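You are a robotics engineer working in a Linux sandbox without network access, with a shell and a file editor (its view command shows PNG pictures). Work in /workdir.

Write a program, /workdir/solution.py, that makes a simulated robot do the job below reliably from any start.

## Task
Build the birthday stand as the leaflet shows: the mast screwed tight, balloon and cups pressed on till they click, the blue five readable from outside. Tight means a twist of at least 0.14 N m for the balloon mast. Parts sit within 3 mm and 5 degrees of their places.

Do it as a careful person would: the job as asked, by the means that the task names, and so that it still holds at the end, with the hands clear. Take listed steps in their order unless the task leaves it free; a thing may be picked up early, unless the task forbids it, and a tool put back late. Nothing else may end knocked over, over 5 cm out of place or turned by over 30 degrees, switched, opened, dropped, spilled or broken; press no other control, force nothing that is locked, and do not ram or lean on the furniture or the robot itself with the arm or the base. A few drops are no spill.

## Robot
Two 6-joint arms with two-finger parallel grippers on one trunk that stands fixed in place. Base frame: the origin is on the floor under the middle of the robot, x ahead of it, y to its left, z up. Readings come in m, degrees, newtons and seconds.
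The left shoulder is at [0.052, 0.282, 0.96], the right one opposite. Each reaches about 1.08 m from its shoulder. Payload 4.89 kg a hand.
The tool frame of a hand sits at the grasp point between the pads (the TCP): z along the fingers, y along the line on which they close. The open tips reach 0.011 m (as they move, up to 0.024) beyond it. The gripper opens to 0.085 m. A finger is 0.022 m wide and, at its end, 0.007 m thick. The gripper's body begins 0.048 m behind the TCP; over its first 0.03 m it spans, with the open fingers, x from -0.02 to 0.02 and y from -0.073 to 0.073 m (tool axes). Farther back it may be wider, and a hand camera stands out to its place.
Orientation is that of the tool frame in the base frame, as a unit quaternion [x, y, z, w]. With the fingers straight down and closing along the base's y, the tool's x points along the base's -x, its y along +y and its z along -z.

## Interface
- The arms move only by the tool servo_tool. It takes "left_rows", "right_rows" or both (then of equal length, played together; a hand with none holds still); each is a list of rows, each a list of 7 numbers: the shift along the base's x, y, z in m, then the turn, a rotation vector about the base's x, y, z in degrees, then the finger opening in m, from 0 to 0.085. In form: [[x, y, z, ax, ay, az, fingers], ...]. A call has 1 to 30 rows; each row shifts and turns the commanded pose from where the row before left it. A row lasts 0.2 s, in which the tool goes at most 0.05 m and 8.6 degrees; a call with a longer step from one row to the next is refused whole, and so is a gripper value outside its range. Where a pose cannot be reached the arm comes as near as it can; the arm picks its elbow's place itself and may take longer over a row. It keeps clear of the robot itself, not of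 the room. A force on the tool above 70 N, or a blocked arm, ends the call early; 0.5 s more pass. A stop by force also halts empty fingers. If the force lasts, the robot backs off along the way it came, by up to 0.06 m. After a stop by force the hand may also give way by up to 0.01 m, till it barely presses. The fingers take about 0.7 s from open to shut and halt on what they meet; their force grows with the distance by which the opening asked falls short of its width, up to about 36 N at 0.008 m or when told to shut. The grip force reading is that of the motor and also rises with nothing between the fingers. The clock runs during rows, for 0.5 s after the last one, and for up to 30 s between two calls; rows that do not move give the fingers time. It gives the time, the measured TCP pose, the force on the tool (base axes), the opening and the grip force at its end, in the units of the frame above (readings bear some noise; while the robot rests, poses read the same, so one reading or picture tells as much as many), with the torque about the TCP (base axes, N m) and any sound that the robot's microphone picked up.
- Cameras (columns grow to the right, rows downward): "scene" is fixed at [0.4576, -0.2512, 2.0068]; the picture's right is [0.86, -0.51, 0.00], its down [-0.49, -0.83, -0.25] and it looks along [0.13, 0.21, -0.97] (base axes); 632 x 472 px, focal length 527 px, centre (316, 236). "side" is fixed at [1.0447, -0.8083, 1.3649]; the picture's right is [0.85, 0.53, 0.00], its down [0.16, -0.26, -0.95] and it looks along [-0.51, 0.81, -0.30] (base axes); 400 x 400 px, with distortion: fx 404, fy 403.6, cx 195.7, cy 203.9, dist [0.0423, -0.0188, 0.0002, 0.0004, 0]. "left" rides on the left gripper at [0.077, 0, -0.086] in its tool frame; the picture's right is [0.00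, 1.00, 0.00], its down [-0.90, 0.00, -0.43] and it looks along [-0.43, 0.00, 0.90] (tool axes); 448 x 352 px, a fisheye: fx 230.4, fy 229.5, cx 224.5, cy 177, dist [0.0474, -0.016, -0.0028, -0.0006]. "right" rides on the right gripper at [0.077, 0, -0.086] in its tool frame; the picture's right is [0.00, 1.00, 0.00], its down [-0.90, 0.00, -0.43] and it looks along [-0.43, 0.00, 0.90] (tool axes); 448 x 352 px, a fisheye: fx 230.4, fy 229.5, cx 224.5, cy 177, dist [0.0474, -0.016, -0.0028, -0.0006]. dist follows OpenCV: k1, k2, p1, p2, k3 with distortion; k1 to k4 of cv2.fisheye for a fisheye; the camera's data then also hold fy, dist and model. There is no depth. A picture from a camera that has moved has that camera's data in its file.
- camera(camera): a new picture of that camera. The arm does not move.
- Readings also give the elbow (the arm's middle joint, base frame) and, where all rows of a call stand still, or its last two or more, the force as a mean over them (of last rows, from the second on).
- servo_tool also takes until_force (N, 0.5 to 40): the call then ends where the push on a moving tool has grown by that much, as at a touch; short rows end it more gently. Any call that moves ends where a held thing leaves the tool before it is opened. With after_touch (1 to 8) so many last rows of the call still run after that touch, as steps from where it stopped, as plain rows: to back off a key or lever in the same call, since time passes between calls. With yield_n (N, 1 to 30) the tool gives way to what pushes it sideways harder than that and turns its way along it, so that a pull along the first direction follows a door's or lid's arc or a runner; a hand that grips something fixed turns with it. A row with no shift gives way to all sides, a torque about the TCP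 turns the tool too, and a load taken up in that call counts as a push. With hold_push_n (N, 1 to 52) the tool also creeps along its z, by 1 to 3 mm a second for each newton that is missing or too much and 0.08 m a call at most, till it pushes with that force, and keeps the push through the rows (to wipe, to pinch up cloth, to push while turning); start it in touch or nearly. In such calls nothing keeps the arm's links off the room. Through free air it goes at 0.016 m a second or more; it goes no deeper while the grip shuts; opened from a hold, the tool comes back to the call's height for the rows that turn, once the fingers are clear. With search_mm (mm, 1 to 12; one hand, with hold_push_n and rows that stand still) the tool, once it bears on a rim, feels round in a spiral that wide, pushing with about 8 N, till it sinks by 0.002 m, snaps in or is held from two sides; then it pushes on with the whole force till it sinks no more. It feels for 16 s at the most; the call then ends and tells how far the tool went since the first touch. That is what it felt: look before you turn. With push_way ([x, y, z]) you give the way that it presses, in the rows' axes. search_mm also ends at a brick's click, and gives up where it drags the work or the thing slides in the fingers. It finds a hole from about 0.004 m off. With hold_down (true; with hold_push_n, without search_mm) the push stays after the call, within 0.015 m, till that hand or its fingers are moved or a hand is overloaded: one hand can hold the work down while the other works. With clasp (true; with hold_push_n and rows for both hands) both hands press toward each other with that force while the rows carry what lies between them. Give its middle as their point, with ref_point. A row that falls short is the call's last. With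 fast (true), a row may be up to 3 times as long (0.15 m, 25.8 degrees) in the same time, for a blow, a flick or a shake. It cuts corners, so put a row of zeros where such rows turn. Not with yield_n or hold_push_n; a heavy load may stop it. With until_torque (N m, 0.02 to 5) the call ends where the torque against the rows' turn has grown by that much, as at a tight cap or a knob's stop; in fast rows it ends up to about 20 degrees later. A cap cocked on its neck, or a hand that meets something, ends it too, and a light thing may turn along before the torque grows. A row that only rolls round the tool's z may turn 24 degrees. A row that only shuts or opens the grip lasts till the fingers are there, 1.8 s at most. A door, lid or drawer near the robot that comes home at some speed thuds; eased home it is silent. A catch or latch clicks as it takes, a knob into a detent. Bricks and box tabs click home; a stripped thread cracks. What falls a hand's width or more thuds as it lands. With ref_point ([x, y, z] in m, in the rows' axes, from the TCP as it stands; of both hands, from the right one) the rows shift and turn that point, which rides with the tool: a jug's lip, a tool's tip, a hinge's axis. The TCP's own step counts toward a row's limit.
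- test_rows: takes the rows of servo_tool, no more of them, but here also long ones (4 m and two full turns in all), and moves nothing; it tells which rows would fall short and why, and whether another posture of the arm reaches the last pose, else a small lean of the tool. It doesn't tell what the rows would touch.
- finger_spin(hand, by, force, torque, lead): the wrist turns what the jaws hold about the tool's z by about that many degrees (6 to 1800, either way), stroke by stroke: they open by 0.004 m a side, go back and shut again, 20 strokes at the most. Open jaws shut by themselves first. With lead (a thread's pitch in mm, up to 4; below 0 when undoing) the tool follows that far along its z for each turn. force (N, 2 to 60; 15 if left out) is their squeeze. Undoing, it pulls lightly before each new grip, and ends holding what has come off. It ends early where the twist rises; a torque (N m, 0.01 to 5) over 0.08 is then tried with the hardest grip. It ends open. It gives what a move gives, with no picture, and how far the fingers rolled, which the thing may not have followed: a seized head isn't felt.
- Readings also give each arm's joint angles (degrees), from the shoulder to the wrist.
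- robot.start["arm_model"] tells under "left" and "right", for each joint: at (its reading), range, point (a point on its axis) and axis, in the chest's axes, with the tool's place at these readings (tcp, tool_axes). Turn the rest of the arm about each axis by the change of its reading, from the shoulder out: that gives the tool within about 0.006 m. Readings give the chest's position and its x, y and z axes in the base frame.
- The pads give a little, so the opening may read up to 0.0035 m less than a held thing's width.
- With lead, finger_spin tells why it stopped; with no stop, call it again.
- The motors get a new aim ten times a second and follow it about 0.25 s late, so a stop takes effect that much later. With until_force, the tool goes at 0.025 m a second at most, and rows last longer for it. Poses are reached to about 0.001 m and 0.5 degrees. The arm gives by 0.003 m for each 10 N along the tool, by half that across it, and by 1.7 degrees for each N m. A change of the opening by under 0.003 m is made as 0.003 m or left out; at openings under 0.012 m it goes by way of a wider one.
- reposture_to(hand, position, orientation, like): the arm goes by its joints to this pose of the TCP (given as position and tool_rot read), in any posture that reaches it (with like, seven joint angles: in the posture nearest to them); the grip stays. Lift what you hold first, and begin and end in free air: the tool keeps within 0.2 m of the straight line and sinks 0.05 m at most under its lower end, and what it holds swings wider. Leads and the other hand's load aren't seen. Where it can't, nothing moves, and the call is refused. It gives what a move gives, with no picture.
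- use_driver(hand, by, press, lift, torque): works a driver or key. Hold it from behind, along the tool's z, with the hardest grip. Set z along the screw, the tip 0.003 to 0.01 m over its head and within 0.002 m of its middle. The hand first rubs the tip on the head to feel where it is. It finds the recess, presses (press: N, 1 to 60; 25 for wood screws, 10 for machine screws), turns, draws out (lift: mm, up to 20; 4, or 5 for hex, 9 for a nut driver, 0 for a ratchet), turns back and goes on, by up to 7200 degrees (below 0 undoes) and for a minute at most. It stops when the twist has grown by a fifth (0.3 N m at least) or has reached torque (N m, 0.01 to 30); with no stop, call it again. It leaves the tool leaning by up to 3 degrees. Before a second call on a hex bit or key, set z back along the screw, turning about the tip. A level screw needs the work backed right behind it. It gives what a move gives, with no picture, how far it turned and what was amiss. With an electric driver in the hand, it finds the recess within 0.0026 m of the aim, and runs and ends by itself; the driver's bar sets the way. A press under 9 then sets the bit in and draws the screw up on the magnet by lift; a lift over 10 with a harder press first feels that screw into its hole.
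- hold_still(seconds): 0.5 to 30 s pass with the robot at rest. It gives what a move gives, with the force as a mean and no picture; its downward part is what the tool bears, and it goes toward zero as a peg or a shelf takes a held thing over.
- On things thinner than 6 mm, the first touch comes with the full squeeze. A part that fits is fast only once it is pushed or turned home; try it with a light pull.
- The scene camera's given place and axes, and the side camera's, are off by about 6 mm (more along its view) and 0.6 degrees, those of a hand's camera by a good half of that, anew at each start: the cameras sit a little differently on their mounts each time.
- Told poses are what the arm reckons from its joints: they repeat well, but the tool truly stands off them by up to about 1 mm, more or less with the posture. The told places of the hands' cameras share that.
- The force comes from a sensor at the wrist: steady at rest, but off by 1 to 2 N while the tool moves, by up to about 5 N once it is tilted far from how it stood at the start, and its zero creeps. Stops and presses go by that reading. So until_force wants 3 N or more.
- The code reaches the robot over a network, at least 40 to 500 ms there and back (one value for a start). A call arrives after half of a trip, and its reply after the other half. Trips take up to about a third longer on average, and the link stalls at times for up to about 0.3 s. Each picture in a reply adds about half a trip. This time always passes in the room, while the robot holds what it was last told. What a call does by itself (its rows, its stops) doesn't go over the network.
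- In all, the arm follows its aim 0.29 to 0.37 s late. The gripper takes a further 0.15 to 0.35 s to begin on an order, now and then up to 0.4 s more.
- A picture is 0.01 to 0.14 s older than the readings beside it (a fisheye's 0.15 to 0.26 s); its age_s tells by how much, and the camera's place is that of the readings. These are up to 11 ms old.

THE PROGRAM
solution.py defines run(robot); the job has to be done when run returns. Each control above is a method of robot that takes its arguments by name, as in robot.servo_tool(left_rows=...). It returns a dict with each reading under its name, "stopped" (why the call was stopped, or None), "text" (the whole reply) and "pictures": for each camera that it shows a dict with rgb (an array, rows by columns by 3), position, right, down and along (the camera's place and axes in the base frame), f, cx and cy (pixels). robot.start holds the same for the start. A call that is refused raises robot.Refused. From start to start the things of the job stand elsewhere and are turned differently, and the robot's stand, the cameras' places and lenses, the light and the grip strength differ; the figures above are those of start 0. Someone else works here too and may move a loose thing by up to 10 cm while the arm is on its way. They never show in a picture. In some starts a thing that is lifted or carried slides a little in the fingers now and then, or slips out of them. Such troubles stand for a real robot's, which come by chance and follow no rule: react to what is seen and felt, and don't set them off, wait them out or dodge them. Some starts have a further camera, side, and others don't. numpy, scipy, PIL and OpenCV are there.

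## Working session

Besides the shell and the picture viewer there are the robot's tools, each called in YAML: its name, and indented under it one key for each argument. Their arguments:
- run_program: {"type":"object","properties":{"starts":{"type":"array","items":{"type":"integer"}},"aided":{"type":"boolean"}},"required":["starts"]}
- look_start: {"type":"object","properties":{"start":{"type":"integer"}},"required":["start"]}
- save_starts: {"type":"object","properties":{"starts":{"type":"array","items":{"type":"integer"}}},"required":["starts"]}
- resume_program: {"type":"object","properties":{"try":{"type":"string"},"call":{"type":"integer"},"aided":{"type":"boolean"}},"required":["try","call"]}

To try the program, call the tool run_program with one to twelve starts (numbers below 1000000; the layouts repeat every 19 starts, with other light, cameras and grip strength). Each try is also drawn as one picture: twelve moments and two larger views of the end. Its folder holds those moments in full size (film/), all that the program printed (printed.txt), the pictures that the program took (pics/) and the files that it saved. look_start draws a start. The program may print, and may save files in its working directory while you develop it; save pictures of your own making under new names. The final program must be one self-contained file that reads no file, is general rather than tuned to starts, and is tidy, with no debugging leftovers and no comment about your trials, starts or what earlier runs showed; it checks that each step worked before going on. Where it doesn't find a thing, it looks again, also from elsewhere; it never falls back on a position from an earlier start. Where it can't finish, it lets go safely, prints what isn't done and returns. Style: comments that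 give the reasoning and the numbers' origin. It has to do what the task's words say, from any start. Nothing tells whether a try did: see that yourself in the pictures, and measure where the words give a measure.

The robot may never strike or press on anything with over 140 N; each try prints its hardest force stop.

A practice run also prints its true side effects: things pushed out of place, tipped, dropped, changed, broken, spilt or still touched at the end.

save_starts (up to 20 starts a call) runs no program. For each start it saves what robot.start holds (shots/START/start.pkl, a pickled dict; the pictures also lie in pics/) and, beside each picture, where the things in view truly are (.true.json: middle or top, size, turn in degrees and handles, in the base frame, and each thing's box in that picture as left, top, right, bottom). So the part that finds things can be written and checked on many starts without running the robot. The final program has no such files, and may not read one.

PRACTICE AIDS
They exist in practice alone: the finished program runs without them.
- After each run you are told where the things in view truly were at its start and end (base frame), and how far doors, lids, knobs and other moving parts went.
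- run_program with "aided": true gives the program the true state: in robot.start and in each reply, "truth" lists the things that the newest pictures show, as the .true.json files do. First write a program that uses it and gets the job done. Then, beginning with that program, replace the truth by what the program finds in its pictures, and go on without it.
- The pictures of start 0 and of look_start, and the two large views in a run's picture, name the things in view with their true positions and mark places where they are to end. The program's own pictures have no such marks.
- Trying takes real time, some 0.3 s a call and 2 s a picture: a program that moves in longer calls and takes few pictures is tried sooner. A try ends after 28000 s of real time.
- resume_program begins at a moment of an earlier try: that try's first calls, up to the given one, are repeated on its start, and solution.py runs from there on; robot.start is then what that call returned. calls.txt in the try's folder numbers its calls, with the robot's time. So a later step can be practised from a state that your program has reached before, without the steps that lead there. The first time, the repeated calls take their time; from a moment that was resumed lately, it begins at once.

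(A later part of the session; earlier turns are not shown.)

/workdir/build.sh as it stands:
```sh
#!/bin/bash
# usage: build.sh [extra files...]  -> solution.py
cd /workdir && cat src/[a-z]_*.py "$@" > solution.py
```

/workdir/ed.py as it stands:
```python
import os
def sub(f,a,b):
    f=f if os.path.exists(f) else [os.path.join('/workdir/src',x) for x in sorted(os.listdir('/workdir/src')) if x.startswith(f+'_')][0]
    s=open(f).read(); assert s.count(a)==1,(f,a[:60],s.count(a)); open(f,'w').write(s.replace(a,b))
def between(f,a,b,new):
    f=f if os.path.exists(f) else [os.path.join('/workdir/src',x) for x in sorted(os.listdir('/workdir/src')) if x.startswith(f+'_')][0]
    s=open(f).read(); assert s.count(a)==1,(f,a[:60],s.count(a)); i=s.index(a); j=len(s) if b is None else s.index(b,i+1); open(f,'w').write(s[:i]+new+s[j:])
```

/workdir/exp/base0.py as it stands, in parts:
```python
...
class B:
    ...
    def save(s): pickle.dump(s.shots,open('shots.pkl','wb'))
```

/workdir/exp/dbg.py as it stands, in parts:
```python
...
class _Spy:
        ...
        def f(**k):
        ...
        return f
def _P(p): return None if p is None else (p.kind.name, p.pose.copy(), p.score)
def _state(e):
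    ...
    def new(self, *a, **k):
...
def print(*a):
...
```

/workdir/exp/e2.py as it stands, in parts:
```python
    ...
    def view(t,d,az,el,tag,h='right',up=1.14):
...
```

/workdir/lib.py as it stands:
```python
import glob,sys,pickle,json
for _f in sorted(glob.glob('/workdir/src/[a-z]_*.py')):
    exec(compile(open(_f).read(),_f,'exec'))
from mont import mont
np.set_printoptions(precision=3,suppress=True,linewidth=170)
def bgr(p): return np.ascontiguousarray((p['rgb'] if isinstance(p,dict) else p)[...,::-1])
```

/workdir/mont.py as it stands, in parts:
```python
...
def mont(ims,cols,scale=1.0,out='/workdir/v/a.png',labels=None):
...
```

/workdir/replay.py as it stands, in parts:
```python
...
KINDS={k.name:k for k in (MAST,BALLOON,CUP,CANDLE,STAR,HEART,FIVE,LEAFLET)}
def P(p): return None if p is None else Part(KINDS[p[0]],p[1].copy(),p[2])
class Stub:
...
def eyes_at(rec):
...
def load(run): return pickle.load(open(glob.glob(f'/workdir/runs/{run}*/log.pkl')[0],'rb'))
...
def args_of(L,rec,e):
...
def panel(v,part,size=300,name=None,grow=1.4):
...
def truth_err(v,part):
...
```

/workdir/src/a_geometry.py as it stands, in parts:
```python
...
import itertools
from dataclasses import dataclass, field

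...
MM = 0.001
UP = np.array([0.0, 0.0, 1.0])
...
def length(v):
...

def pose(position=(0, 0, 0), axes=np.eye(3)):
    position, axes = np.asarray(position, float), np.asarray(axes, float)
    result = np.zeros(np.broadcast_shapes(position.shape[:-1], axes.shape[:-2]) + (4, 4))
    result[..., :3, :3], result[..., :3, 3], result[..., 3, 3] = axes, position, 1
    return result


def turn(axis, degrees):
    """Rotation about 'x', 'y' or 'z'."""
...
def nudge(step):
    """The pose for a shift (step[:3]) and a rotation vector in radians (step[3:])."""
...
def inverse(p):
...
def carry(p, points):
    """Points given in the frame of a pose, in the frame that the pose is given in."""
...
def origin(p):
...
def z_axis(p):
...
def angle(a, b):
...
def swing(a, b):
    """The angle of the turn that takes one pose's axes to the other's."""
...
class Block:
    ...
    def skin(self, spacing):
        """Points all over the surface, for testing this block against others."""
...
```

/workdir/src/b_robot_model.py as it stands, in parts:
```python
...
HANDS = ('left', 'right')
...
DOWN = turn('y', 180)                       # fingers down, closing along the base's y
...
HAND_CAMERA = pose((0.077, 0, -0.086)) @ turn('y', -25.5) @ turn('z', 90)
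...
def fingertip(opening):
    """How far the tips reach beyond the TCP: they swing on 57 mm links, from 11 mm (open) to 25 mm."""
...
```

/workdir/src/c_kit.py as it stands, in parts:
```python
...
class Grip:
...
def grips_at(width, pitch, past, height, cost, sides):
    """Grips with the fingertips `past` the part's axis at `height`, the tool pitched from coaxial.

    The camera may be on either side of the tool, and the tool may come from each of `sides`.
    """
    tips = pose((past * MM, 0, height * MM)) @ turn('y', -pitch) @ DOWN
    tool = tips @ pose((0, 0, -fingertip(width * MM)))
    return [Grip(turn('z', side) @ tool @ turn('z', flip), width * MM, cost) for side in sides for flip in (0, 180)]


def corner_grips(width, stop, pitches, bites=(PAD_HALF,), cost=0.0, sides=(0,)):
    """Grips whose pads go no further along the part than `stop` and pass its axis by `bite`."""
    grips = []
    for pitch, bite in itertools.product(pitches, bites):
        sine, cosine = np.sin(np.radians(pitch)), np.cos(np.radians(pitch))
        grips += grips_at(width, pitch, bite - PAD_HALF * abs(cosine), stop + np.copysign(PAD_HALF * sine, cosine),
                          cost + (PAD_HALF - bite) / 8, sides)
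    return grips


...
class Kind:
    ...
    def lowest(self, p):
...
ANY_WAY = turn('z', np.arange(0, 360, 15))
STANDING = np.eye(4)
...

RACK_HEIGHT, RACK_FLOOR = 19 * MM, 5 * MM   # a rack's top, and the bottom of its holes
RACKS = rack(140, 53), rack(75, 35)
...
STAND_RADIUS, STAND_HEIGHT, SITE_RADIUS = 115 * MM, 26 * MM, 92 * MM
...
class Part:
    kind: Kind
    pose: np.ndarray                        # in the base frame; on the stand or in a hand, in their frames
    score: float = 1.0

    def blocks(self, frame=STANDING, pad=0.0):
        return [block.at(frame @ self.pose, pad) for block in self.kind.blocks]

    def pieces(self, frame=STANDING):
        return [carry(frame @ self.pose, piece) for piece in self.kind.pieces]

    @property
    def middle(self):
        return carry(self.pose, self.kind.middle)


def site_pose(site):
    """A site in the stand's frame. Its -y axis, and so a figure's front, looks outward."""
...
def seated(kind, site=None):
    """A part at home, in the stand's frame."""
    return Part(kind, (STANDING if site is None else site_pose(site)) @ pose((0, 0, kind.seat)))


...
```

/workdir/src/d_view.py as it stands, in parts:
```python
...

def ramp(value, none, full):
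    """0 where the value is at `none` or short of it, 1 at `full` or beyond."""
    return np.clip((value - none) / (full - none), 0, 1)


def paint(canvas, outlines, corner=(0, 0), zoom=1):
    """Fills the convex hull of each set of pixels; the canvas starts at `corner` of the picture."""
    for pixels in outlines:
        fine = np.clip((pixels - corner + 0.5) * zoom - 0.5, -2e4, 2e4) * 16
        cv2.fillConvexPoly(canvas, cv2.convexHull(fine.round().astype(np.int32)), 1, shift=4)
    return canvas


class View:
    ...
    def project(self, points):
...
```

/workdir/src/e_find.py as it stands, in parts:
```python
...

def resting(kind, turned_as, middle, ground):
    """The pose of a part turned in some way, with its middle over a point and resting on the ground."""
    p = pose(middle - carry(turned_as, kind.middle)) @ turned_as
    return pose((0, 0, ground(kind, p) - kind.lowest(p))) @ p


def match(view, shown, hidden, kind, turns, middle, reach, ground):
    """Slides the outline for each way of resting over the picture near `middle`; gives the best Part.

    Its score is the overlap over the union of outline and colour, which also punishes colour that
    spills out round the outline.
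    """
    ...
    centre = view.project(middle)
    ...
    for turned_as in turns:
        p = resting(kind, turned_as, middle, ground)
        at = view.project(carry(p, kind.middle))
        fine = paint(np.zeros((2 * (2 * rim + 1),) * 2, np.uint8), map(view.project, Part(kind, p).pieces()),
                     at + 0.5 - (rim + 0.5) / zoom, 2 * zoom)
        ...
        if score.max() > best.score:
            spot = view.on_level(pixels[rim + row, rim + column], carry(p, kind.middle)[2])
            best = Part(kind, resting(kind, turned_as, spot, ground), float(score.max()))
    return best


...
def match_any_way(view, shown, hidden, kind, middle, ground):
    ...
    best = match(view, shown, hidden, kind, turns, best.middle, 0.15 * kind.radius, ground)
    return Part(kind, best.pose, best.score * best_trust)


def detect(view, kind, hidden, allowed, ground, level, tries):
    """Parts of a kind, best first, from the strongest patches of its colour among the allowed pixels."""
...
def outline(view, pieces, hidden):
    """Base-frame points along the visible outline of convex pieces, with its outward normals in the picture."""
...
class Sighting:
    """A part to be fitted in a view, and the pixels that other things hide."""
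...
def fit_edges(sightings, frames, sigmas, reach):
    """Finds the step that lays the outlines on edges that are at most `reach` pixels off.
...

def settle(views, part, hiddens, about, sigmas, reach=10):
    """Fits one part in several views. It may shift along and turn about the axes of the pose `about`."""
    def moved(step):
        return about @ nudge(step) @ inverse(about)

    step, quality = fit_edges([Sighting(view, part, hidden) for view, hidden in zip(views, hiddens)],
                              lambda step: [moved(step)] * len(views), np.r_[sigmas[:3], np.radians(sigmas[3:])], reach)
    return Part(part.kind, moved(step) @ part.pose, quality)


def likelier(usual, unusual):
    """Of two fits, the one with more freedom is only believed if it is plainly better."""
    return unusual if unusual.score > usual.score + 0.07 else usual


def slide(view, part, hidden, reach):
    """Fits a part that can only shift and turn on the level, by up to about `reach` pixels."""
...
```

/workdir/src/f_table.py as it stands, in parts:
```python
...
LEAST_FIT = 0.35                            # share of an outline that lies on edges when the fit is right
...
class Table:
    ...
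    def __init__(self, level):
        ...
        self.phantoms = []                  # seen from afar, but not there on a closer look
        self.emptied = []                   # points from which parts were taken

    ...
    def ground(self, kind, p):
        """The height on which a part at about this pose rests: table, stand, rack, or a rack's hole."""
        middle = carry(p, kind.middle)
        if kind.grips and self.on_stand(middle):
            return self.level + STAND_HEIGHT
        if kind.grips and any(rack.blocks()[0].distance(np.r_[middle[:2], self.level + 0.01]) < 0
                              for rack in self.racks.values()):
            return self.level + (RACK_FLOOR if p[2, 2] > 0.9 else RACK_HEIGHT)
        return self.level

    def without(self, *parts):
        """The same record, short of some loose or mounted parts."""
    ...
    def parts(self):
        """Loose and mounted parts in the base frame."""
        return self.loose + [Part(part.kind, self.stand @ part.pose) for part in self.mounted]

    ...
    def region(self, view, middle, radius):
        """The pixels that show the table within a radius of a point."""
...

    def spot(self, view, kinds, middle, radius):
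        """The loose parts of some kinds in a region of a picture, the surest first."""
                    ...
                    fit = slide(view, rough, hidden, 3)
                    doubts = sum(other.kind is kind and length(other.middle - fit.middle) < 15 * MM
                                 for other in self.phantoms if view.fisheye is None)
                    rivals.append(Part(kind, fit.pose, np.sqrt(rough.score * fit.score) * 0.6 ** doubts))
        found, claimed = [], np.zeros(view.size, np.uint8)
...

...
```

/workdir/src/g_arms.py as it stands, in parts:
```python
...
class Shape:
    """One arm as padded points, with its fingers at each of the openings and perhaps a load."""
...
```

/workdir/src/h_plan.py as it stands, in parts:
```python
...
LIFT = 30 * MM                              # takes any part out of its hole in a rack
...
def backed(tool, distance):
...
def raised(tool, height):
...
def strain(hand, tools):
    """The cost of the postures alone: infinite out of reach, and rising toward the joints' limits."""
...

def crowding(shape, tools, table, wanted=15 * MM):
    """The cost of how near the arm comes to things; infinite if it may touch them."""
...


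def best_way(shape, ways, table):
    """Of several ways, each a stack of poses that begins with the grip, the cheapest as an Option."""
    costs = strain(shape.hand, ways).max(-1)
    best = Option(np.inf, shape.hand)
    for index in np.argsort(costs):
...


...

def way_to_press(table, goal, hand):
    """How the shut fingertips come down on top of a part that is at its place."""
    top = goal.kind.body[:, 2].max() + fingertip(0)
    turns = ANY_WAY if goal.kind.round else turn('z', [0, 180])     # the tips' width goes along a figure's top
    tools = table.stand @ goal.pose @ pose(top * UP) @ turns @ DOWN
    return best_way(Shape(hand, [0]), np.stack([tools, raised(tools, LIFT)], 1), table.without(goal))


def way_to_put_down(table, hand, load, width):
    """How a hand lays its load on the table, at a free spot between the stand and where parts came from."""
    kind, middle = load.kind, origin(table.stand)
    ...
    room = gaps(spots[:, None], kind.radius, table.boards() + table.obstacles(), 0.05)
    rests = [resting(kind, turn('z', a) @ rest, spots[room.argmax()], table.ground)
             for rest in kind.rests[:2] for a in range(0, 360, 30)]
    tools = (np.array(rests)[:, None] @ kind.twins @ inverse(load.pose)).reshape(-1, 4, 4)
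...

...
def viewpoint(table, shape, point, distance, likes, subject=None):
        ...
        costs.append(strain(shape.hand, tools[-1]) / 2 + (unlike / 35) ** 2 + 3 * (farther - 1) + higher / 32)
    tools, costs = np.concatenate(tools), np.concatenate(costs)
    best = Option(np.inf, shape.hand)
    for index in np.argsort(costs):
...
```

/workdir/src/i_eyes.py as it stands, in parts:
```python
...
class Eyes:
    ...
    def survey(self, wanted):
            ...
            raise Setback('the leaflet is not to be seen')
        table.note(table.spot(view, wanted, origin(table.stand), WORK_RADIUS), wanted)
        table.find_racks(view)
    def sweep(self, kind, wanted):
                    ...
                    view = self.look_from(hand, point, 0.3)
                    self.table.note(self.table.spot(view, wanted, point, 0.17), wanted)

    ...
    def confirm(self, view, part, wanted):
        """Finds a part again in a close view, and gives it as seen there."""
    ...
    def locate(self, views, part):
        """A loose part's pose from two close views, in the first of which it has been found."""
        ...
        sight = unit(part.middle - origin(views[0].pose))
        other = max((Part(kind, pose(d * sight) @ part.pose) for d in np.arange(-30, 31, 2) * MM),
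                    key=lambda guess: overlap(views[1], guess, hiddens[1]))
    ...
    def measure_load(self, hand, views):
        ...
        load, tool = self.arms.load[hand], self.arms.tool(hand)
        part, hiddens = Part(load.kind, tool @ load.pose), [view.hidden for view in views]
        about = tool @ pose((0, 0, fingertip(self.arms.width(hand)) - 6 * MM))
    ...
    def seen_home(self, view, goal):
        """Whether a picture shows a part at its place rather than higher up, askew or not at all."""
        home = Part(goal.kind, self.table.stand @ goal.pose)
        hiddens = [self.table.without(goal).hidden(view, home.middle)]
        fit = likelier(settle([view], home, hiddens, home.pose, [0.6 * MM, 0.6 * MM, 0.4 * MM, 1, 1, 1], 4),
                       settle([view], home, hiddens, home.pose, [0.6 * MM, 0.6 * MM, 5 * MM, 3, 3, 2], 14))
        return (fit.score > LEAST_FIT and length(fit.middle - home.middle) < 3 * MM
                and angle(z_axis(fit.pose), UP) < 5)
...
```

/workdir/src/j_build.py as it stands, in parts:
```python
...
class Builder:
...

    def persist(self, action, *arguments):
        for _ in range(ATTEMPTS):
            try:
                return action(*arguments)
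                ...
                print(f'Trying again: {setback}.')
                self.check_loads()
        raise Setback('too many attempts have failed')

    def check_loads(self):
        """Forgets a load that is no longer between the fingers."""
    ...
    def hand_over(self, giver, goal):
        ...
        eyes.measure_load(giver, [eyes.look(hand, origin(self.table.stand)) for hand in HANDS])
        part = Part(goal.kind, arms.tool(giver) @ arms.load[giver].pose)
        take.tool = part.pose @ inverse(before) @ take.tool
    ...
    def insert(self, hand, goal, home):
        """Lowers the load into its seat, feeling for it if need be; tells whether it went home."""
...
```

View /workdir/runs/018_start0/film.png

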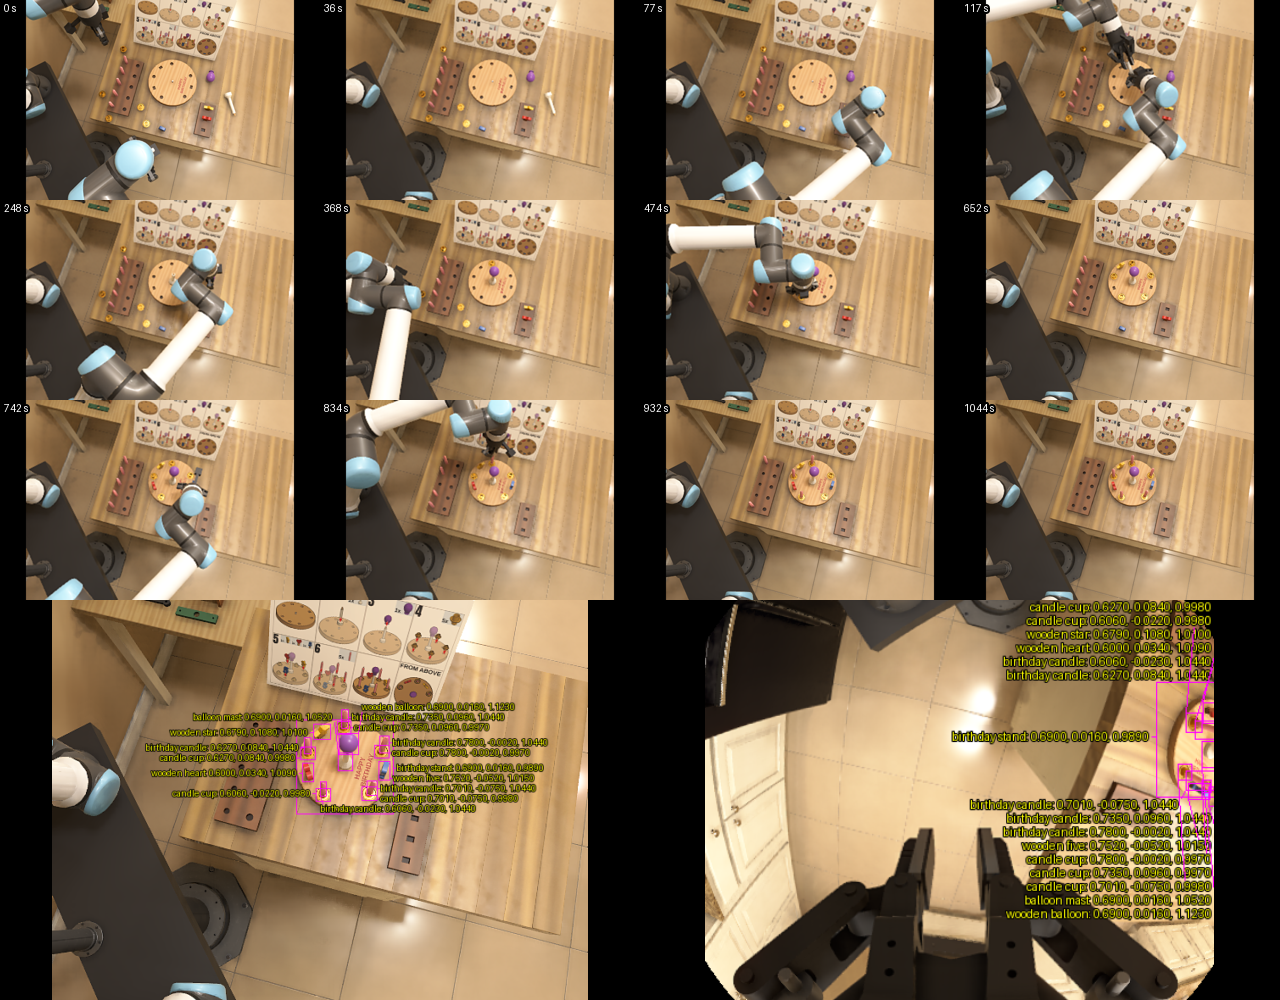

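```bash
cd /workdir && python3 /tmp/t11.py 018_start0 538 548 558 346 | awk '$1>=536&&$1<=558 || $1==346' && cp v/a.png v/a0.png && python3 /tmp/t11.py 018_start5 58 69 80 && python3 -c "
from PIL import Image
a,b=Image.open('v/a0.png'),Image.open('v/a.png'); c=Image.new('RGB',(max(a.width,b.width),a.height+b.height)); c.paste(a,(0,0)); c.paste(b,(0,a.height)); c.save('v/a.png')"
```

```text
346 measure_load heart 0.83  (array([-1.5,  0.2, -2.9]), 1.0, -180) 0.0s
538 locate candle 0.53  (array([ 8.4,  0.1, -0.5]), 0.3, 46) 0.0s
548 measure_load candle 0.34  (array([ 0.1, -0.2, -1. ]), -0.7, 153) 0.0s
558 seen_home candle 0.32 False (array([-1.7, -1. , -0.3]), 1.1, 138) 0.0s
45 locate mast 0.74  (array([-0.4,  0. ,  2.1]), -0.1, 129) 0.1s
58 measure_load mast 0.50  (array([1. , 1.9, 1. ]), 1.9, -148) 0.0s
69 measure_load mast 0.80  (array([ 2.2, -0.3,  2.4]), -1.5, 31) 0.0s
80 seen_home mast 0.34 False (array([0.1, 0.3, 1.1]), 0.6, 130) 0.0s
```

View /workdir/v/a.png

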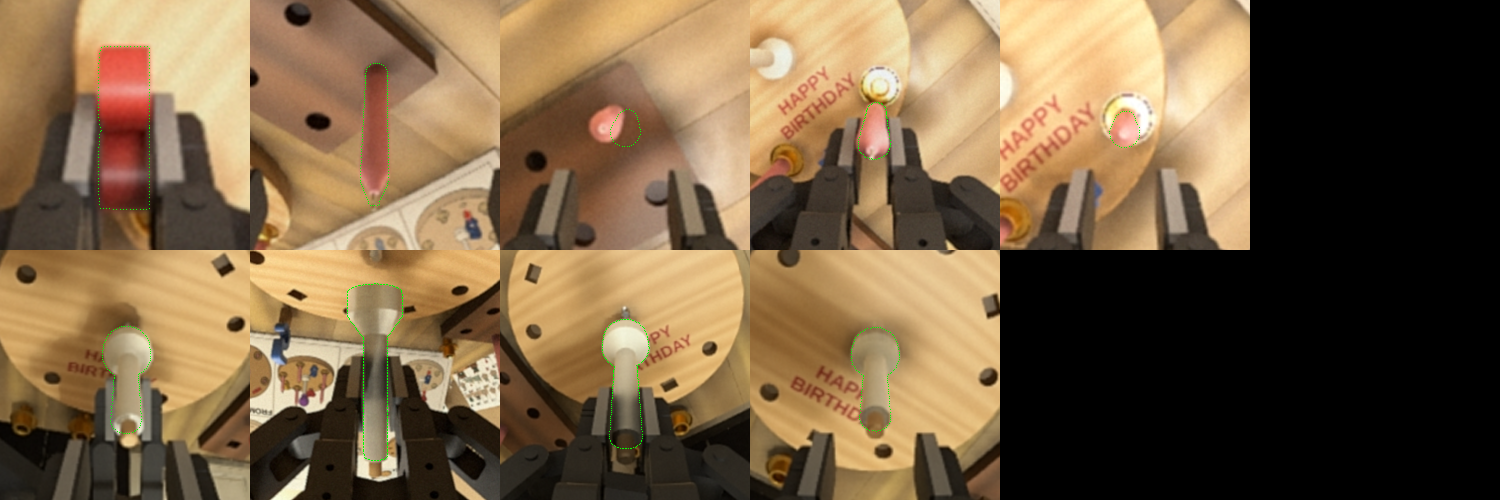

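```bash
cd /workdir && cat > /tmp/t14.py <<'E'
"""failed confirms: t14.py RUN [max]"""
import sys,time; sys.path[:0]=['/workdir']
from replay import *
ims=[]
for run in sys.argv[1].split(','):
  L=load(run); k=0
  for r in L:
    if r['what']=='confirm' and not r.get('ok') and k<int((sys.argv+[2])[2]):
        k+=1; e=eyes_at(r); v,p,w=args_of(L,r,e); er=truth_err(v,p)
        try: res='%.2f'%e.confirm(v,p,w).score
        except Setback: res='SETBACK'
        d=detect(v,p.kind,v.hidden,e.table.region(v,p.middle,0.02+p.kind.radius),e.table.ground,e.table.level,10)
        print(run,r['n'],p.kind.name,res,'prior err',er and np.round(er[0]),[(round(x.score,2),round(slide(v,x,v.hidden,3).score,2),round(float(angle(z_axis(x.pose),UP)))) for x in d[:3]])
        ims+=panel(v,d[0] if d else p,220,grow=2.2)
if ims: mont(ims,6,1)
E
python3 /tmp/t14.py 018_start0,018_start5
```

```text
018_start0 189 cup SETBACK prior err [-59.  46.  -1.] [(0.33, 0.05, 0), (0.29, 0.04, 115)]
018_start5 136 mast SETBACK prior err [-279.  298.  -68.] [(0.28, 0.1, 97)]
018_start5 184 mast SETBACK prior err [-268.  307.  -68.] [(0.33, 0.17, 97)]
```

View /workdir/v/a.png

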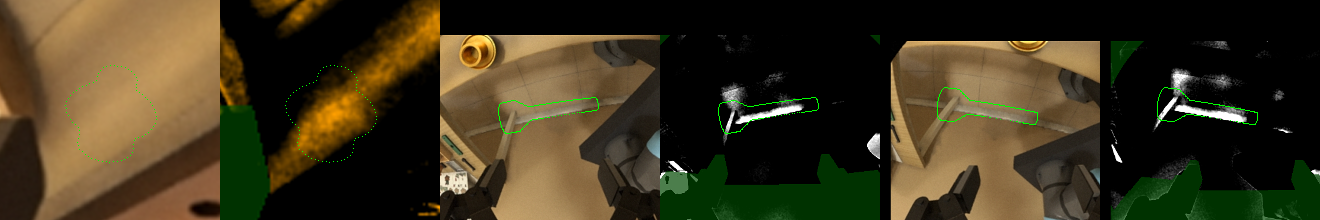

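```bash
cd /workdir && cat > /tmp/e4.py <<'E'
import sys; sys.path.insert(0,'/workdir')
from ed import *
sub('a','from dataclasses import dataclass, field','from dataclasses import dataclass, replace')
# buried feet
sub('c','''    score: float = 1.0

    def blocks''','''    score: float = 1.0
    sunk: float = 0.0                       # so much of its foot is out of sight in a hole

    def blocks''')
sub('c',"        return [carry(frame @ self.pose, piece) for piece in self.kind.pieces]",
"""        pieces = self.kind.pieces
        if self.sunk:
            pieces = [np.maximum(piece, [-1, -1, self.sunk]) for piece in pieces if piece[:, 2].max() > self.sunk]
        return [carry(frame @ self.pose, piece) for piece in pieces]

    def moved(self, frame):
        return replace(self, pose=frame @ self.pose)""")
sub('c',"    return Part(kind, (STANDING if site is None else site_pose(site)) @ pose((0, 0, kind.seat)))",
"    place = STANDING if site is None else site_pose(site)\n    return Part(kind, place @ pose((0, 0, kind.seat)), sunk=kind.entry - kind.seat if site is not None else 0.0)")
between('e','def resting(','def match(','''def resting(kind, turned_as, middle, ground):
    """A part turned in some way, with its middle over a point and resting on the ground."""
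    p = pose(middle - carry(turned_as, kind.middle)) @ turned_as
    height, sunk = ground(kind, p)
    return Part(kind, pose((0, 0, height - kind.lowest(p))) @ p, sunk=sunk)


''')
sub('e','''        p = resting(kind, turned_as, middle, ground)
        at = view.project(carry(p, kind.middle))
''','''        guess = resting(kind, turned_as, middle, ground)
        at = view.project(guess.middle)
''')
sub('e',"map(view.project, Part(kind, p).pieces())","map(view.project, guess.pieces())")
sub('e','''rim + column], carry(p, kind.middle)[2])
            best = Part(kind, resting(kind, turned_as, spot, ground), float(score.max()))''','''rim + column], guess.middle[2])
            best = replace(resting(kind, turned_as, spot, ground), score=float(score.max()))''')
sub('e',"    return Part(kind, best.pose, best.score * best_trust)","    return replace(best, score=best.score * best_trust)")
sub('f','''        """The height on which a part at about this pose rests: table, stand, rack, or a rack's hole."""''','''        """The height on which a part at about this pose rests, and how deep that is in a rack's hole."""''')
sub('f',"            return self.level + STAND_HEIGHT\n","            return self.level + STAND_HEIGHT, 0.0\n")
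sub('f','''            return self.level + (RACK_FLOOR if p[2, 2] > 0.9 else RACK_HEIGHT)
        return self.level
''','''            sunk = RACK_HOLE if p[2, 2] > 0.9 else 0.0
            return self.level + RACK_HEIGHT - sunk, sunk
        return self.level, 0.0
''')
sub('c',"RACK_HEIGHT, RACK_FLOOR = 19 * MM, 5 * MM   # a rack's top, and the bottom of its holes","RACK_HEIGHT, RACK_HOLE = 19 * MM, 14 * MM   # a rack's thickness, and the depth of its holes")
sub('f',"[Part(part.kind, self.stand @ part.pose) for part in self.mounted]","[part.moved(self.stand) for part in self.mounted]")
sub('f',"    def spot(self, view, kinds, middle, radius):","    def spot(self, view, kinds, middle, radius, phantoms=()):")
sub('f','''                                 for other in self.phantoms if view.fisheye is None)
                    rivals.append(Part(kind, fit.pose, np.sqrt(rough.score * fit.score) * 0.6 ** doubts))''','''                                 for other in phantoms)
                    rivals.append(replace(fit, score=np.sqrt(rough.score * fit.score) * 0.6 ** doubts))''')
sub('f',"fit.middle) < 15 * MM\n","fit.middle) < 25 * MM\n")
sub('i',"WORK_RADIUS), wanted)","WORK_RADIUS, table.phantoms), wanted)")
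sub('i',"point, 0.17), wanted)","point, 0.17, self.table.phantoms), wanted)")
sub('i',"max((Part(kind, pose(d * sight) @ part.pose) for d","max((part.moved(pose(d * sight)) for d")
sub('i',"        part, hiddens = Part(load.kind, tool @ load.pose), [","        part, hiddens = load.moved(tool), [")
sub('i',"        home = Part(goal.kind, self.table.stand @ goal.pose)\n","        home = goal.moved(self.table.stand)\n")
sub('i',"return (fit.score > LEAST_FIT and length(fit.middle - home.middle)","return (fit.score > 0.7 * LEAST_FIT and length(fit.middle - home.middle)")
sub('j',"part = Part(goal.kind, arms.tool(giver) @ arms.load[giver].pose)","part = arms.load[giver].moved(arms.tool(giver))")
sub('h',"spots[room.argmax()], table.ground)\n","spots[room.argmax()], table.ground).pose\n")
# every view counts alike
between('e','def settle(','def likelier(','''def settle(views, part, hiddens, about, sigmas, reach=10):
    """Fits one part in several views. It may shift along and turn about the axes of the pose `about`."""
    def moved(step):
        return about @ nudge(step) @ inverse(about)

    # A view that shows the part end on has a short outline, but tells as much as any other.
    extents = np.array([len(outline(view, part.pieces(), hidden)[0]) + 30 for view, hidden in zip(views, hiddens)])
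    sightings = [Sighting(view, part, hidden, weight) for view, hidden, weight in zip(views, hiddens, extents.mean() / extents)]
    step, quality = fit_edges(sightings, lambda step: [moved(step)] * len(views),
                              np.r_[sigmas[:3], np.radians(sigmas[3:])], reach)
    return replace(part.moved(moved(step)), score=quality)


''')
# grips that show the part end on
sub('c','''    tool = tips @ pose((0, 0, -fingertip(width * MM)))
    return [Grip(turn('z', side) @ tool @ turn('z', flip), width * MM, cost) for side in sides for flip in (0, 180)]
''','''    grips = []
    for tool in tips @ pose((0, 0, -fingertip(width * MM))) @ turn('z', [0, 180]):
        end_on = ramp(angle(origin(tool @ HAND_CAMERA) - origin(tips), UP), 30, 10)     # the part hides its own foot
        grips += [Grip(turn('z', side) @ tool, width * MM, cost + end_on) for side in sides]
    return grips
''')
s=open('/workdir/src/d_view.py').read(); i=s.index('def ramp('); j=s.index('def paint('); r=s[i:j]
sub('d',r,''); sub('a','def pose(position',r+'def pose(position')
between('h','def way_to_press(','def way_to_put_down(','''def way_to_press(table, goal, hand):
    """How the shut fingertips come down on top of a part at its place; leaning, they touch with an edge."""
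    turns = ANY_WAY if goal.kind.round else turn('z', [0, 180])     # the tips' width goes along a figure's top
    tips = np.array([turn('x', lean) @ pose((0, 5.5 * MM * np.sign(lean), 0)) for lean in (0, -10, 10, -20, 20)])
    top = table.stand @ goal.pose @ pose(goal.kind.skin[:, 2].max() * UP)
    tools = backed((top @ turns[:, None] @ tips).reshape(-1, 4, 4) @ DOWN, fingertip(0))
    return best_way(Shape(hand, [0]), np.stack([tools, raised(tools, LIFT)], 1), table.without(goal))


''')
# do it differently after a setback
sub('f',"        self.emptied = [] ","        self.shunned = []                   # tool poses at which the present step has failed\n        self.emptied = [] ")
sub('h','''def crowding(shape''','''def aversion(tools, table):
    """The cost of going about a thing in nearly the way that has just failed."""
    return sum(2 * ramp(swing(tools, failed), 50, 0) * (length(origin(tools - failed)) < 0.1) for failed in table.shunned)


def crowding(shape''')
sub('h',"    costs = strain(shape.hand, ways).max(-1)\n","    costs = strain(shape.hand, ways).max(-1) + aversion(ways[:, 0], table)\n")
sub('h',"    tools, costs = np.concatenate(tools), np.concatenate(costs)\n","    tools = np.concatenate(tools)\n    costs = np.concatenate(costs) + aversion(tools, table)\n")
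sub('j','''    def persist(self, action, *arguments):
''','''    def persist(self, action, *arguments):
        self.table.shunned = []
''')
sub('j','''                self.check_loads()
''','''                self.table.shunned += [self.arms.tool(hand) for hand in HANDS]
                self.check_loads()
''')
sub('exp/dbg.py',"(p.kind.name, p.pose.copy(), p.score)","(p.kind.name, p.pose.copy(), p.score, p.sunk)")
sub('replay.py',"Part(KINDS[p[0]],p[1].copy(),p[2])","Part(KINDS[p[0]],p[1].copy(),*p[2:])")
E
python3 /tmp/e4.py; ./build.sh exp/dbg.py; cat > /tmp/t15.py <<'E'
"""re-run confirm+locate chains: t15.py RUN"""
import sys,time; sys.path[:0]=['/workdir']
from replay import *
for run in sys.argv[1].split(','):
  L=load(run); last=None; out=[]
  for r in L:
    if r['what']=='confirm' and r.get('ok'):
        e=eyes_at(r); v,p,w=args_of(L,r,e)
        try: last=e.confirm(v,p,w)
        except Setback: last=None; out.append('%d CONFIRM FAILS'%r['n'])
    if r['what']=='locate' and last:
        e=eyes_at(r); vs,p=args_of(L,r,e); e.table.loose.remove(p); e.table.loose.append(last); e0=truth_err(vs[0],last)
        try: f=e.locate(vs,last); er=truth_err(vs[1],f); out.append('%d %s %.2f %s>%s t%.0f'%(r['n'],f.kind.name[:3],f.score,np.round(e0[0]).astype(int),np.round(er[0],1),er[1]))
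        except Setback: out.append('%d LOCATE FAILS'%r['n'])
  print(run,'\n'.join(out))
E
python3 /tmp/t15.py 018_start0; python3 fake.py 0; grep -E "Trying|PRESS|Giv" /tmp/dbg.txt | cut -c1-100 | uniq -c | head
```

```text
018_start0 45 mas 0.76 [2 1 0]>[-0.7  0.8  0.1] t-0
91 bal 0.75 [-3  0  1]>[-2.  -0.5  0.7] t-0
124 cup 0.69 [0 0 0]>[0.4 1.  3. ] t6
160 cup 0.67 [0 2 0]>[-1.6  1.5  0.5] t0
202 cup 0.53 [ 1  0 -1]>[ 0.7  0.2 -0.5] t0
236 cup 0.70 [3 0 0]>[1.4 0.7 0.9] t0
271 cup 0.74 [0 0 0]>[-1.   0.2  0.5] t0
304 sta 0.61 [-1  0  0]>[-0.7  0.2 -0.3] t0
336 hea 0.78 [-2  0 -1]>[-1.3  0.7 -0.4] t0
370 fiv 0.89 [-1  0  0]>[-1.2 -0.1  0.3] t0
418 can 0.66 [2 0 0]>[ 1.7  0.8 -0.1] t1
448 can 0.63 [-1  2  0]>[-1.2  0.4 -0.3] t0
478 can 0.71 [1 0 0]>[1.3 0.1 0.2] t0
508 can 0.65 [-1 -2  0]>[-0.7  0.1 -0.3] t0
538 can 0.67 [-2  0  0]>[-0.9  0.3 -0.5] t0
12 retries; Not done: mast, balloon, cup, cup, cup, cup, cup, star, heart, five, candle, candle, candle, candle, candle. ; real 161
      1  #79 PRESSED mast off inf
      1 Trying again: the mast is not home.
      1 Trying again: the mast is not where it was seen.
      1 Trying again: no clear way to take the mast.
      1 Trying again: the two views of the mast disagree.
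      1 Trying again: no clear way to take the mast.
      2 Trying again: the mast is not where it was seen.
      5 Trying again: no mast is to be seen.
      1 Giving up: too many attempts have failed.
```

run_program:
  starts: [20,21,22,23,24,25]
  aided: true

```text
start 20: the program ran to its end; ended at 2203 s after 989 calls; force stops 0; side effects: none; picture: runs/019_start20/film.png
truly, at the start (base frame, m): birthday stand middle [0.607, -0.046, 0.989], turned 141.0 degrees; birthday candle middle [0.382, 0.047, 1.021], turned -46.0 degrees; birthday candle middle [0.422, 0.086, 1.021], turned -46.0 degrees; birthday candle middle [0.462, 0.125, 1.021], turned -46.0 degrees; birthday candle middle [0.502, 0.164, 1.021], turned -46.0 degrees; birthday candle middle [0.542, 0.204, 1.021], turned -46.0 degrees; wooden five middle [0.838, -0.229, 1.004], turned 159.0 degrees; wooden heart middle [0.721, -0.222, 1.003], turned -39.0 degrees; wooden star middle [0.752, -0.183, 1.004], turned -39.0 degrees; candle cup middle [0.689, 0.132, 0.985], turned -132.0 degrees; candle cup middle [0.45, 0.223, 0.985], turned 51.0 degrees; candle cup middle [0.579, 0.278, 0.985], turned 160.0 degrees; candle cup middle [0.755, 0.076, 0.985], turned 0.0 degrees; candle cup middle [0.669, 0.196, 0.985], turned 9.0 degrees; balloon mast middle [0.842, 0.001, 0.982], turned -14.0 degrees; wooden balloon middle [0.94, -0.053, 0.989], turned 90.0 degrees
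truly, at the end (base frame, m): birthday stand middle [0.604, -0.042, 0.989], turned 142.0 degrees; birthday candle middle [0.382, 0.047, 1.021], turned -46.0 degrees; birthday candle middle [0.422, 0.086, 1.021], turned -46.0 degrees; birthday candle middle [0.462, 0.125, 1.021], turned -46.0 degrees; birthday candle middle [0.502, 0.164, 1.021], turned -46.0 degrees; birthday candle middle [0.542, 0.204, 1.021], turned -46.0 degrees; wooden five middle [0.838, -0.229, 1.004], turned 159.0 degrees; wooden heart middle [0.721, -0.222, 1.003], turned -39.0 degrees; wooden star middle [0.752, -0.183, 1.004], turned -39.0 degrees; candle cup middle [0.547, -0.115, 0.998], turned 146.0 degrees; candle cup middle [0.754, -0.097, 0.984], turned 81.0 degrees; candle cup middle [0.692, -0.015, 1.009], turned -175.0 degrees; candle cup middle [0.655, -0.118, 0.998], turned -125.0 degrees; candle cup middle [0.517, -0.011, 0.998], turned -154.0 degrees; balloon mast middle [0.604, -0.042, 1.052], turned 0.0 degrees; wooden balloon middle [0.604, -0.042, 1.123], turned 36.0 degrees
21 retries; Not done: cup, cup, star, heart, five, candle, candle, candle, candle, candle. ; real 1428

start 21: the program ran to its end; ended at 1555 s after 749 calls; force stops 0; side effects: none; picture: runs/019_start21/film.png
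truly, at the start (base frame, m): birthday stand middle [0.638, -0.012, 0.989], turned -45.0 degrees; birthday candle middle [0.391, 0.056, 1.021], turned -45.0 degrees; birthday candle middle [0.431, 0.095, 1.021], turned -45.0 degrees; birthday candle middle [0.47, 0.135, 1.021], turned -45.0 degrees; birthday candle middle [0.51, 0.175, 1.021], turned -45.0 degrees; birthday candle middle [0.549, 0.214, 1.021], turned -45.0 degrees; wooden five middle [0.804, 0.063, 1.004], turned -29.0 degrees; wooden heart middle [0.705, -0.206, 1.003], turned -60.0 degrees; wooden star middle [0.749, -0.181, 1.004], turned -60.0 degrees; candle cup middle [0.547, -0.138, 0.985], turned 90.0 degrees; candle cup middle [0.606, 0.316, 0.985], turned -175.0 degrees; candle cup middle [0.586, -0.186, 0.985], turned 31.0 degrees; candle cup middle [0.467, -0.061, 0.985], turned 140.0 degrees; candle cup middle [0.711, 0.143, 0.985], turned 110.0 degrees; balloon mast middle [0.876, -0.052, 0.982], turned 14.0 degrees; wooden balloon middle [0.867, -0.22, 0.989], turned 22.0 degrees
truly, at the end (base frame, m): birthday stand middle [0.638, -0.012, 0.989], turned -46.0 degrees; birthday candle middle [0.391, 0.056, 1.021], turned -45.0 degrees; birthday candle middle [0.431, 0.095, 1.021], turned -45.0 degrees; birthday candle middle [0.47, 0.135, 1.021], turned -45.0 degrees; birthday candle middle [0.51, 0.175, 1.021], turned -45.0 degrees; birthday candle middle [0.549, 0.214, 1.021], turned -45.0 degrees; wooden five middle [0.804, 0.063, 1.004], turned -29.0 degrees; wooden heart middle [0.705, -0.206, 1.003], turned -60.0 degrees; wooden star middle [0.749, -0.181, 1.004], turned -60.0 degrees; candle cup middle [0.547, -0.138, 0.985], turned 90.0 degrees; candle cup middle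 [0.606, 0.316, 0.985], turned -175.0 degrees; candle cup middle [0.586, -0.186, 0.985], turned 31.0 degrees; candle cup middle [0.467, -0.061, 0.985], turned 140.0 degrees; candle cup middle [0.711, 0.143, 0.985], turned 110.0 degrees; balloon mast middle [0.638, -0.012, 1.052], turned -64.0 degrees; wooden balloon middle [0.955, -0.473, 0.989], turned 29.0 degrees
12 retries; Not done: balloon, cup, cup, cup, cup, cup, star, heart, five, candle, candle, candle, candle, candle. ; real 1110

start 22: the program ran to its end; ended at 1525 s after 681 calls; force stops 0; side effects: none; picture: runs/019_start22/film.png
truly, at the start (base frame, m): birthday stand middle [0.611, -0.033, 0.989], turned -44.0 degrees; birthday candle middle [0.391, 0.056, 1.021], turned -45.0 degrees; birthday candle middle [0.431, 0.095, 1.021], turned -45.0 degrees; birthday candle middle [0.47, 0.135, 1.021], turned -45.0 degrees; birthday candle middle [0.51, 0.175, 1.021], turned -45.0 degrees; birthday candle middle [0.549, 0.214, 1.021], turned -45.0 degrees; wooden five middle [0.766, -0.107, 1.004], turned 98.0 degrees; wooden heart middle [0.719, -0.216, 1.003], turned -46.0 degrees; wooden star middle [0.755, -0.181, 1.004], turned -46.0 degrees; candle cup middle [0.736, 0.071, 0.985], turned 179.0 degrees; candle cup middle [0.614, 0.276, 0.985], turned 2.0 degrees; candle cup middle [0.332, 0.062, 0.985], turned 98.0 degrees; candle cup middle [0.833, -0.035, 0.985], turned -10.0 degrees; candle cup middle [0.396, 0.157, 0.985], turned -35.0 degrees; balloon mast middle [0.819, -0.234, 0.982], turned -90.0 degrees; wooden balloon middle [0.92, -0.113, 0.989], turned -171.0 degrees
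truly, at the end (base frame, m): birthday stand middle [0.61, -0.031, 0.989], turned -48.0 degrees; birthday candle middle [0.391, 0.056, 1.021], turned -45.0 degrees; birthday candle middle [0.431, 0.095, 1.021], turned -45.0 degrees; birthday candle middle [0.47, 0.135, 1.021], turned -45.0 degrees; birthday candle middle [0.51, 0.175, 1.021], turned -45.0 degrees; birthday candle middle [0.549, 0.214, 1.021], turned -45.0 degrees; wooden five middle [0.766, -0.107, 1.004], turned 98.0 degrees; wooden heart middle [0.719, -0.216, 1.003], turned -46.0 degrees; wooden star middle [0.755, -0.181, 1.004], turned -46.0 degrees; candle cup middle [0.736, 0.071, 0.985], turned 179.0 degrees; candle cup middle [0.614, 0.276, 0.985], turned 2.0 degrees; candle cup middle [0.332, 0.062, 0.985], turned 98.0 degrees; candle cup middle [0.833, -0.035, 0.985], turned -10.0 degrees; candle cup middle [0.396, 0.157, 0.985], turned -35.0 degrees; balloon mast middle [0.61, -0.031, 1.052], turned 143.0 degrees; wooden balloon middle [0.61, -0.031, 1.123], turned -133.0 degrees
12 retries; Not done: balloon, cup, cup, cup, cup, cup, star, heart, five, candle, candle, candle, candle, candle. ; real 1026

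start 23: the program ran to its end; ended at 1600 s after 854 calls; force stops 0; side effects: none; picture: runs/019_start23/film.png
truly, at the start (base frame, m): birthday stand middle [0.646, -0.034, 0.989], turned -44.0 degrees; birthday candle middle [0.391, 0.056, 1.021], turned -45.0 degrees; birthday candle middle [0.431, 0.095, 1.021], turned -45.0 degrees; birthday candle middle [0.47, 0.135, 1.021], turned -45.0 degrees; birthday candle middle [0.51, 0.175, 1.021], turned -45.0 degrees; birthday candle middle [0.549, 0.214, 1.021], turned -45.0 degrees; wooden five middle [0.555, -0.172, 1.004], turned -67.0 degrees; wooden heart middle [0.743, -0.187, 1.003], turned -42.0 degrees; wooden star middle [0.776, -0.15, 1.004], turned -42.0 degrees; candle cup middle [0.33, 0.096, 0.985], turned -124.0 degrees; candle cup middle [0.404, -0.041, 0.985], turned 48.0 degrees; candle cup middle [0.483, 0.23, 0.985], turned 31.0 degrees; candle cup middle [0.477, -0.088, 0.985], turned -19.0 degrees; candle cup middle [0.569, 0.314, 0.985], turned -101.0 degrees; balloon mast middle [0.781, -0.315, 0.982], turned 4.0 degrees; wooden balloon middle [0.913, -0.15, 0.989], turned -145.0 degrees
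truly, at the end (base frame, m): birthday stand middle [0.646, -0.032, 0.989], turned -44.0 degrees; birthday candle middle [0.391, 0.056, 1.021], turned -45.0 degrees; birthday candle middle [0.431, 0.095, 1.021], turned -45.0 degrees; birthday candle middle [0.47, 0.135, 1.021], turned -45.0 degrees; birthday candle middle [0.51, 0.175, 1.021], turned -45.0 degrees; birthday candle middle [0.549, 0.214, 1.021], turned -45.0 degrees; wooden five middle [0.555, -0.172, 1.004], turned -67.0 degrees; wooden heart middle [0.638, 0.061, 1.011], turned 174.0 degrees; wooden star middle [0.737, -0.016, 1.01], turned 100.0 degrees; candle cup middle [0.603, 0.049, 0.997], turned 41.0 degrees; candle cup middle [0.71, 0.034, 0.998], turned 127.0 degrees; candle cup middle [0.555, -0.048, 0.997], turned -52.0 degrees; candle cup middle [0.728, -0.072, 0.998], turned -89.0 degrees; candle cup middle [0.633, -0.123, 0.998], turned -21.0 degrees; balloon mast middle [0.646, -0.032, 1.052], turned 105.0 degrees; wooden balloon middle [0.646, -0.032, 1.123], turned 48.0 degrees
12 retries; Not done: heart, five, candle, candle, candle, candle, candle. ; real 943

start 24: the program ran to its end; ended at 1502 s after 624 calls; force stops 0; side effects: none; picture: runs/019_start24/film.png
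truly, at the start (base frame, m): birthday stand middle [0.692, 0.051, 0.989], turned -45.0 degrees; birthday candle middle [0.462, 0.127, 1.021], turned -45.0 degrees; birthday candle middle [0.501, 0.166, 1.021], turned -45.0 degrees; birthday candle middle [0.541, 0.206, 1.021], turned -45.0 degrees; birthday candle middle [0.581, 0.245, 1.021], turned -45.0 degrees; birthday candle middle [0.62, 0.285, 1.021], turned -45.0 degrees; wooden five middle [0.85, 0.107, 1.004], turned 57.0 degrees; wooden heart middle [0.76, -0.139, 1.003], turned -54.0 degrees; wooden star middle [0.801, -0.109, 1.004], turned -54.0 degrees; candle cup middle [0.525, -0.002, 0.985], turned 96.0 degrees; candle cup middle [0.576, -0.047, 0.985], turned 53.0 degrees; candle cup middle [0.696, 0.299, 0.985], turned 143.0 degrees; candle cup middle [0.404, 0.159, 0.985], turned -87.0 degrees; candle cup middle [0.523, 0.291, 0.985], turned 118.0 degrees; balloon mast middle [1.005, -0.029, 0.982], turned -50.0 degrees; wooden balloon middle [0.906, -0.088, 0.989], turned 151.0 degrees
truly, at the end (base frame, m): birthday stand middle [0.69, 0.052, 0.989], turned -46.0 degrees; birthday candle middle [0.462, 0.127, 1.021], turned -45.0 degrees; birthday candle middle [0.501, 0.166, 1.021], turned -45.0 degrees; birthday candle middle [0.541, 0.206, 1.021], turned -45.0 degrees; birthday candle middle [0.581, 0.245, 1.021], turned -45.0 degrees; birthday candle middle [0.62, 0.285, 1.021], turned -45.0 degrees; wooden five middle [0.623, -0.011, 1.015], turned -44.0 degrees; wooden heart middle [0.707, 0.143, 1.009], turned 169.0 degrees; wooden star middle [0.781, 0.065, 1.01], turned 98.0 degrees; candle cup middle [0.599, 0.04, 0.998], turned -23.0 degrees; candle cup middle [0.757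, 0.116, 0.998], turned 124.0 degrees; candle cup middle [0.65, 0.135, 0.997], turned -147.0 degrees; candle cup middle [0.771, 0.008, 0.998], turned -4.0 degrees; candle cup middle [0.673, -0.038, 0.998], turned -136.0 degrees; balloon mast middle [0.69, 0.052, 1.052], turned 167.0 degrees; wooden balloon middle [0.69, 0.052, 1.123], turned 102.0 degrees
13 retries; Not done: five, candle, candle, candle, candle, candle. ; real 889

start 25: the program ran to its end; ended at 1276 s after 573 calls; force stops 0; side effects: none; picture: runs/019_start25/film.png
truly, at the start (base frame, m): birthday stand middle [0.635, -0.03, 0.989], turned -45.0 degrees; birthday candle middle [0.408, 0.042, 1.021], turned -42.0 degrees; birthday candle middle [0.445, 0.084, 1.021], turned -42.0 degrees; birthday candle middle [0.482, 0.126, 1.021], turned -42.0 degrees; birthday candle middle [0.52, 0.168, 1.021], turned -42.0 degrees; birthday candle middle [0.557, 0.209, 1.021], turned -42.0 degrees; wooden five middle [0.574, -0.18, 1.004], turned -2.0 degrees; wooden heart middle [0.723, -0.237, 1.003], turned -50.0 degrees; wooden star middle [0.761, -0.205, 1.004], turned -50.0 degrees; candle cup middle [0.691, 0.15, 0.985], turned -145.0 degrees; candle cup middle [0.567, 0.3, 0.985], turned 91.0 degrees; candle cup middle [0.609, 0.21, 0.989], turned -31.0 degrees; candle cup middle [0.39, -0.02, 0.985], turned -87.0 degrees; candle cup middle [0.752, 0.079, 0.985], turned -88.0 degrees; balloon mast middle [0.908, -0.014, 0.982], turned 68.0 degrees; wooden balloon middle [0.876, -0.128, 0.989], turned 22.0 degrees
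truly, at the end (base frame, m): birthday stand middle [0.634, -0.031, 0.989], turned -44.0 degrees; birthday candle middle [0.408, 0.042, 1.021], turned -42.0 degrees; birthday candle middle [0.445, 0.084, 1.021], turned -42.0 degrees; birthday candle middle [0.482, 0.126, 1.021], turned -42.0 degrees; birthday candle middle [0.52, 0.168, 1.021], turned -42.0 degrees; birthday candle middle [0.557, 0.209, 1.021], turned -42.0 degrees; wooden five middle [0.574, -0.18, 1.004], turned -2.0 degrees; wooden heart middle [0.723, -0.237, 1.003], turned -50.0 degrees; wooden star middle [0.761, -0.205, 1.004], turned -50.0 degrees; candle cup middle [0.839, -0.022, 0.986], turned -65.0 degrees; candle cup middle [0.698, 0.034, 0.998], turned -163.0 degrees; candle cup middle [0.609, 0.21, 0.989], turned -31.0 degrees; candle cup middle [0.716, -0.072, 0.998], turned 144.0 degrees; candle cup middle [0.591, 0.05, 0.998], turned -9.0 degrees; balloon mast middle [0.634, -0.031, 1.052], turned -64.0 degrees; wooden balloon middle [0.634, -0.031, 1.123], turned -129.0 degrees
14 retries; Not done: cup, cup, star, heart, five, candle, candle, candle, candle, candle. ; real 776
```

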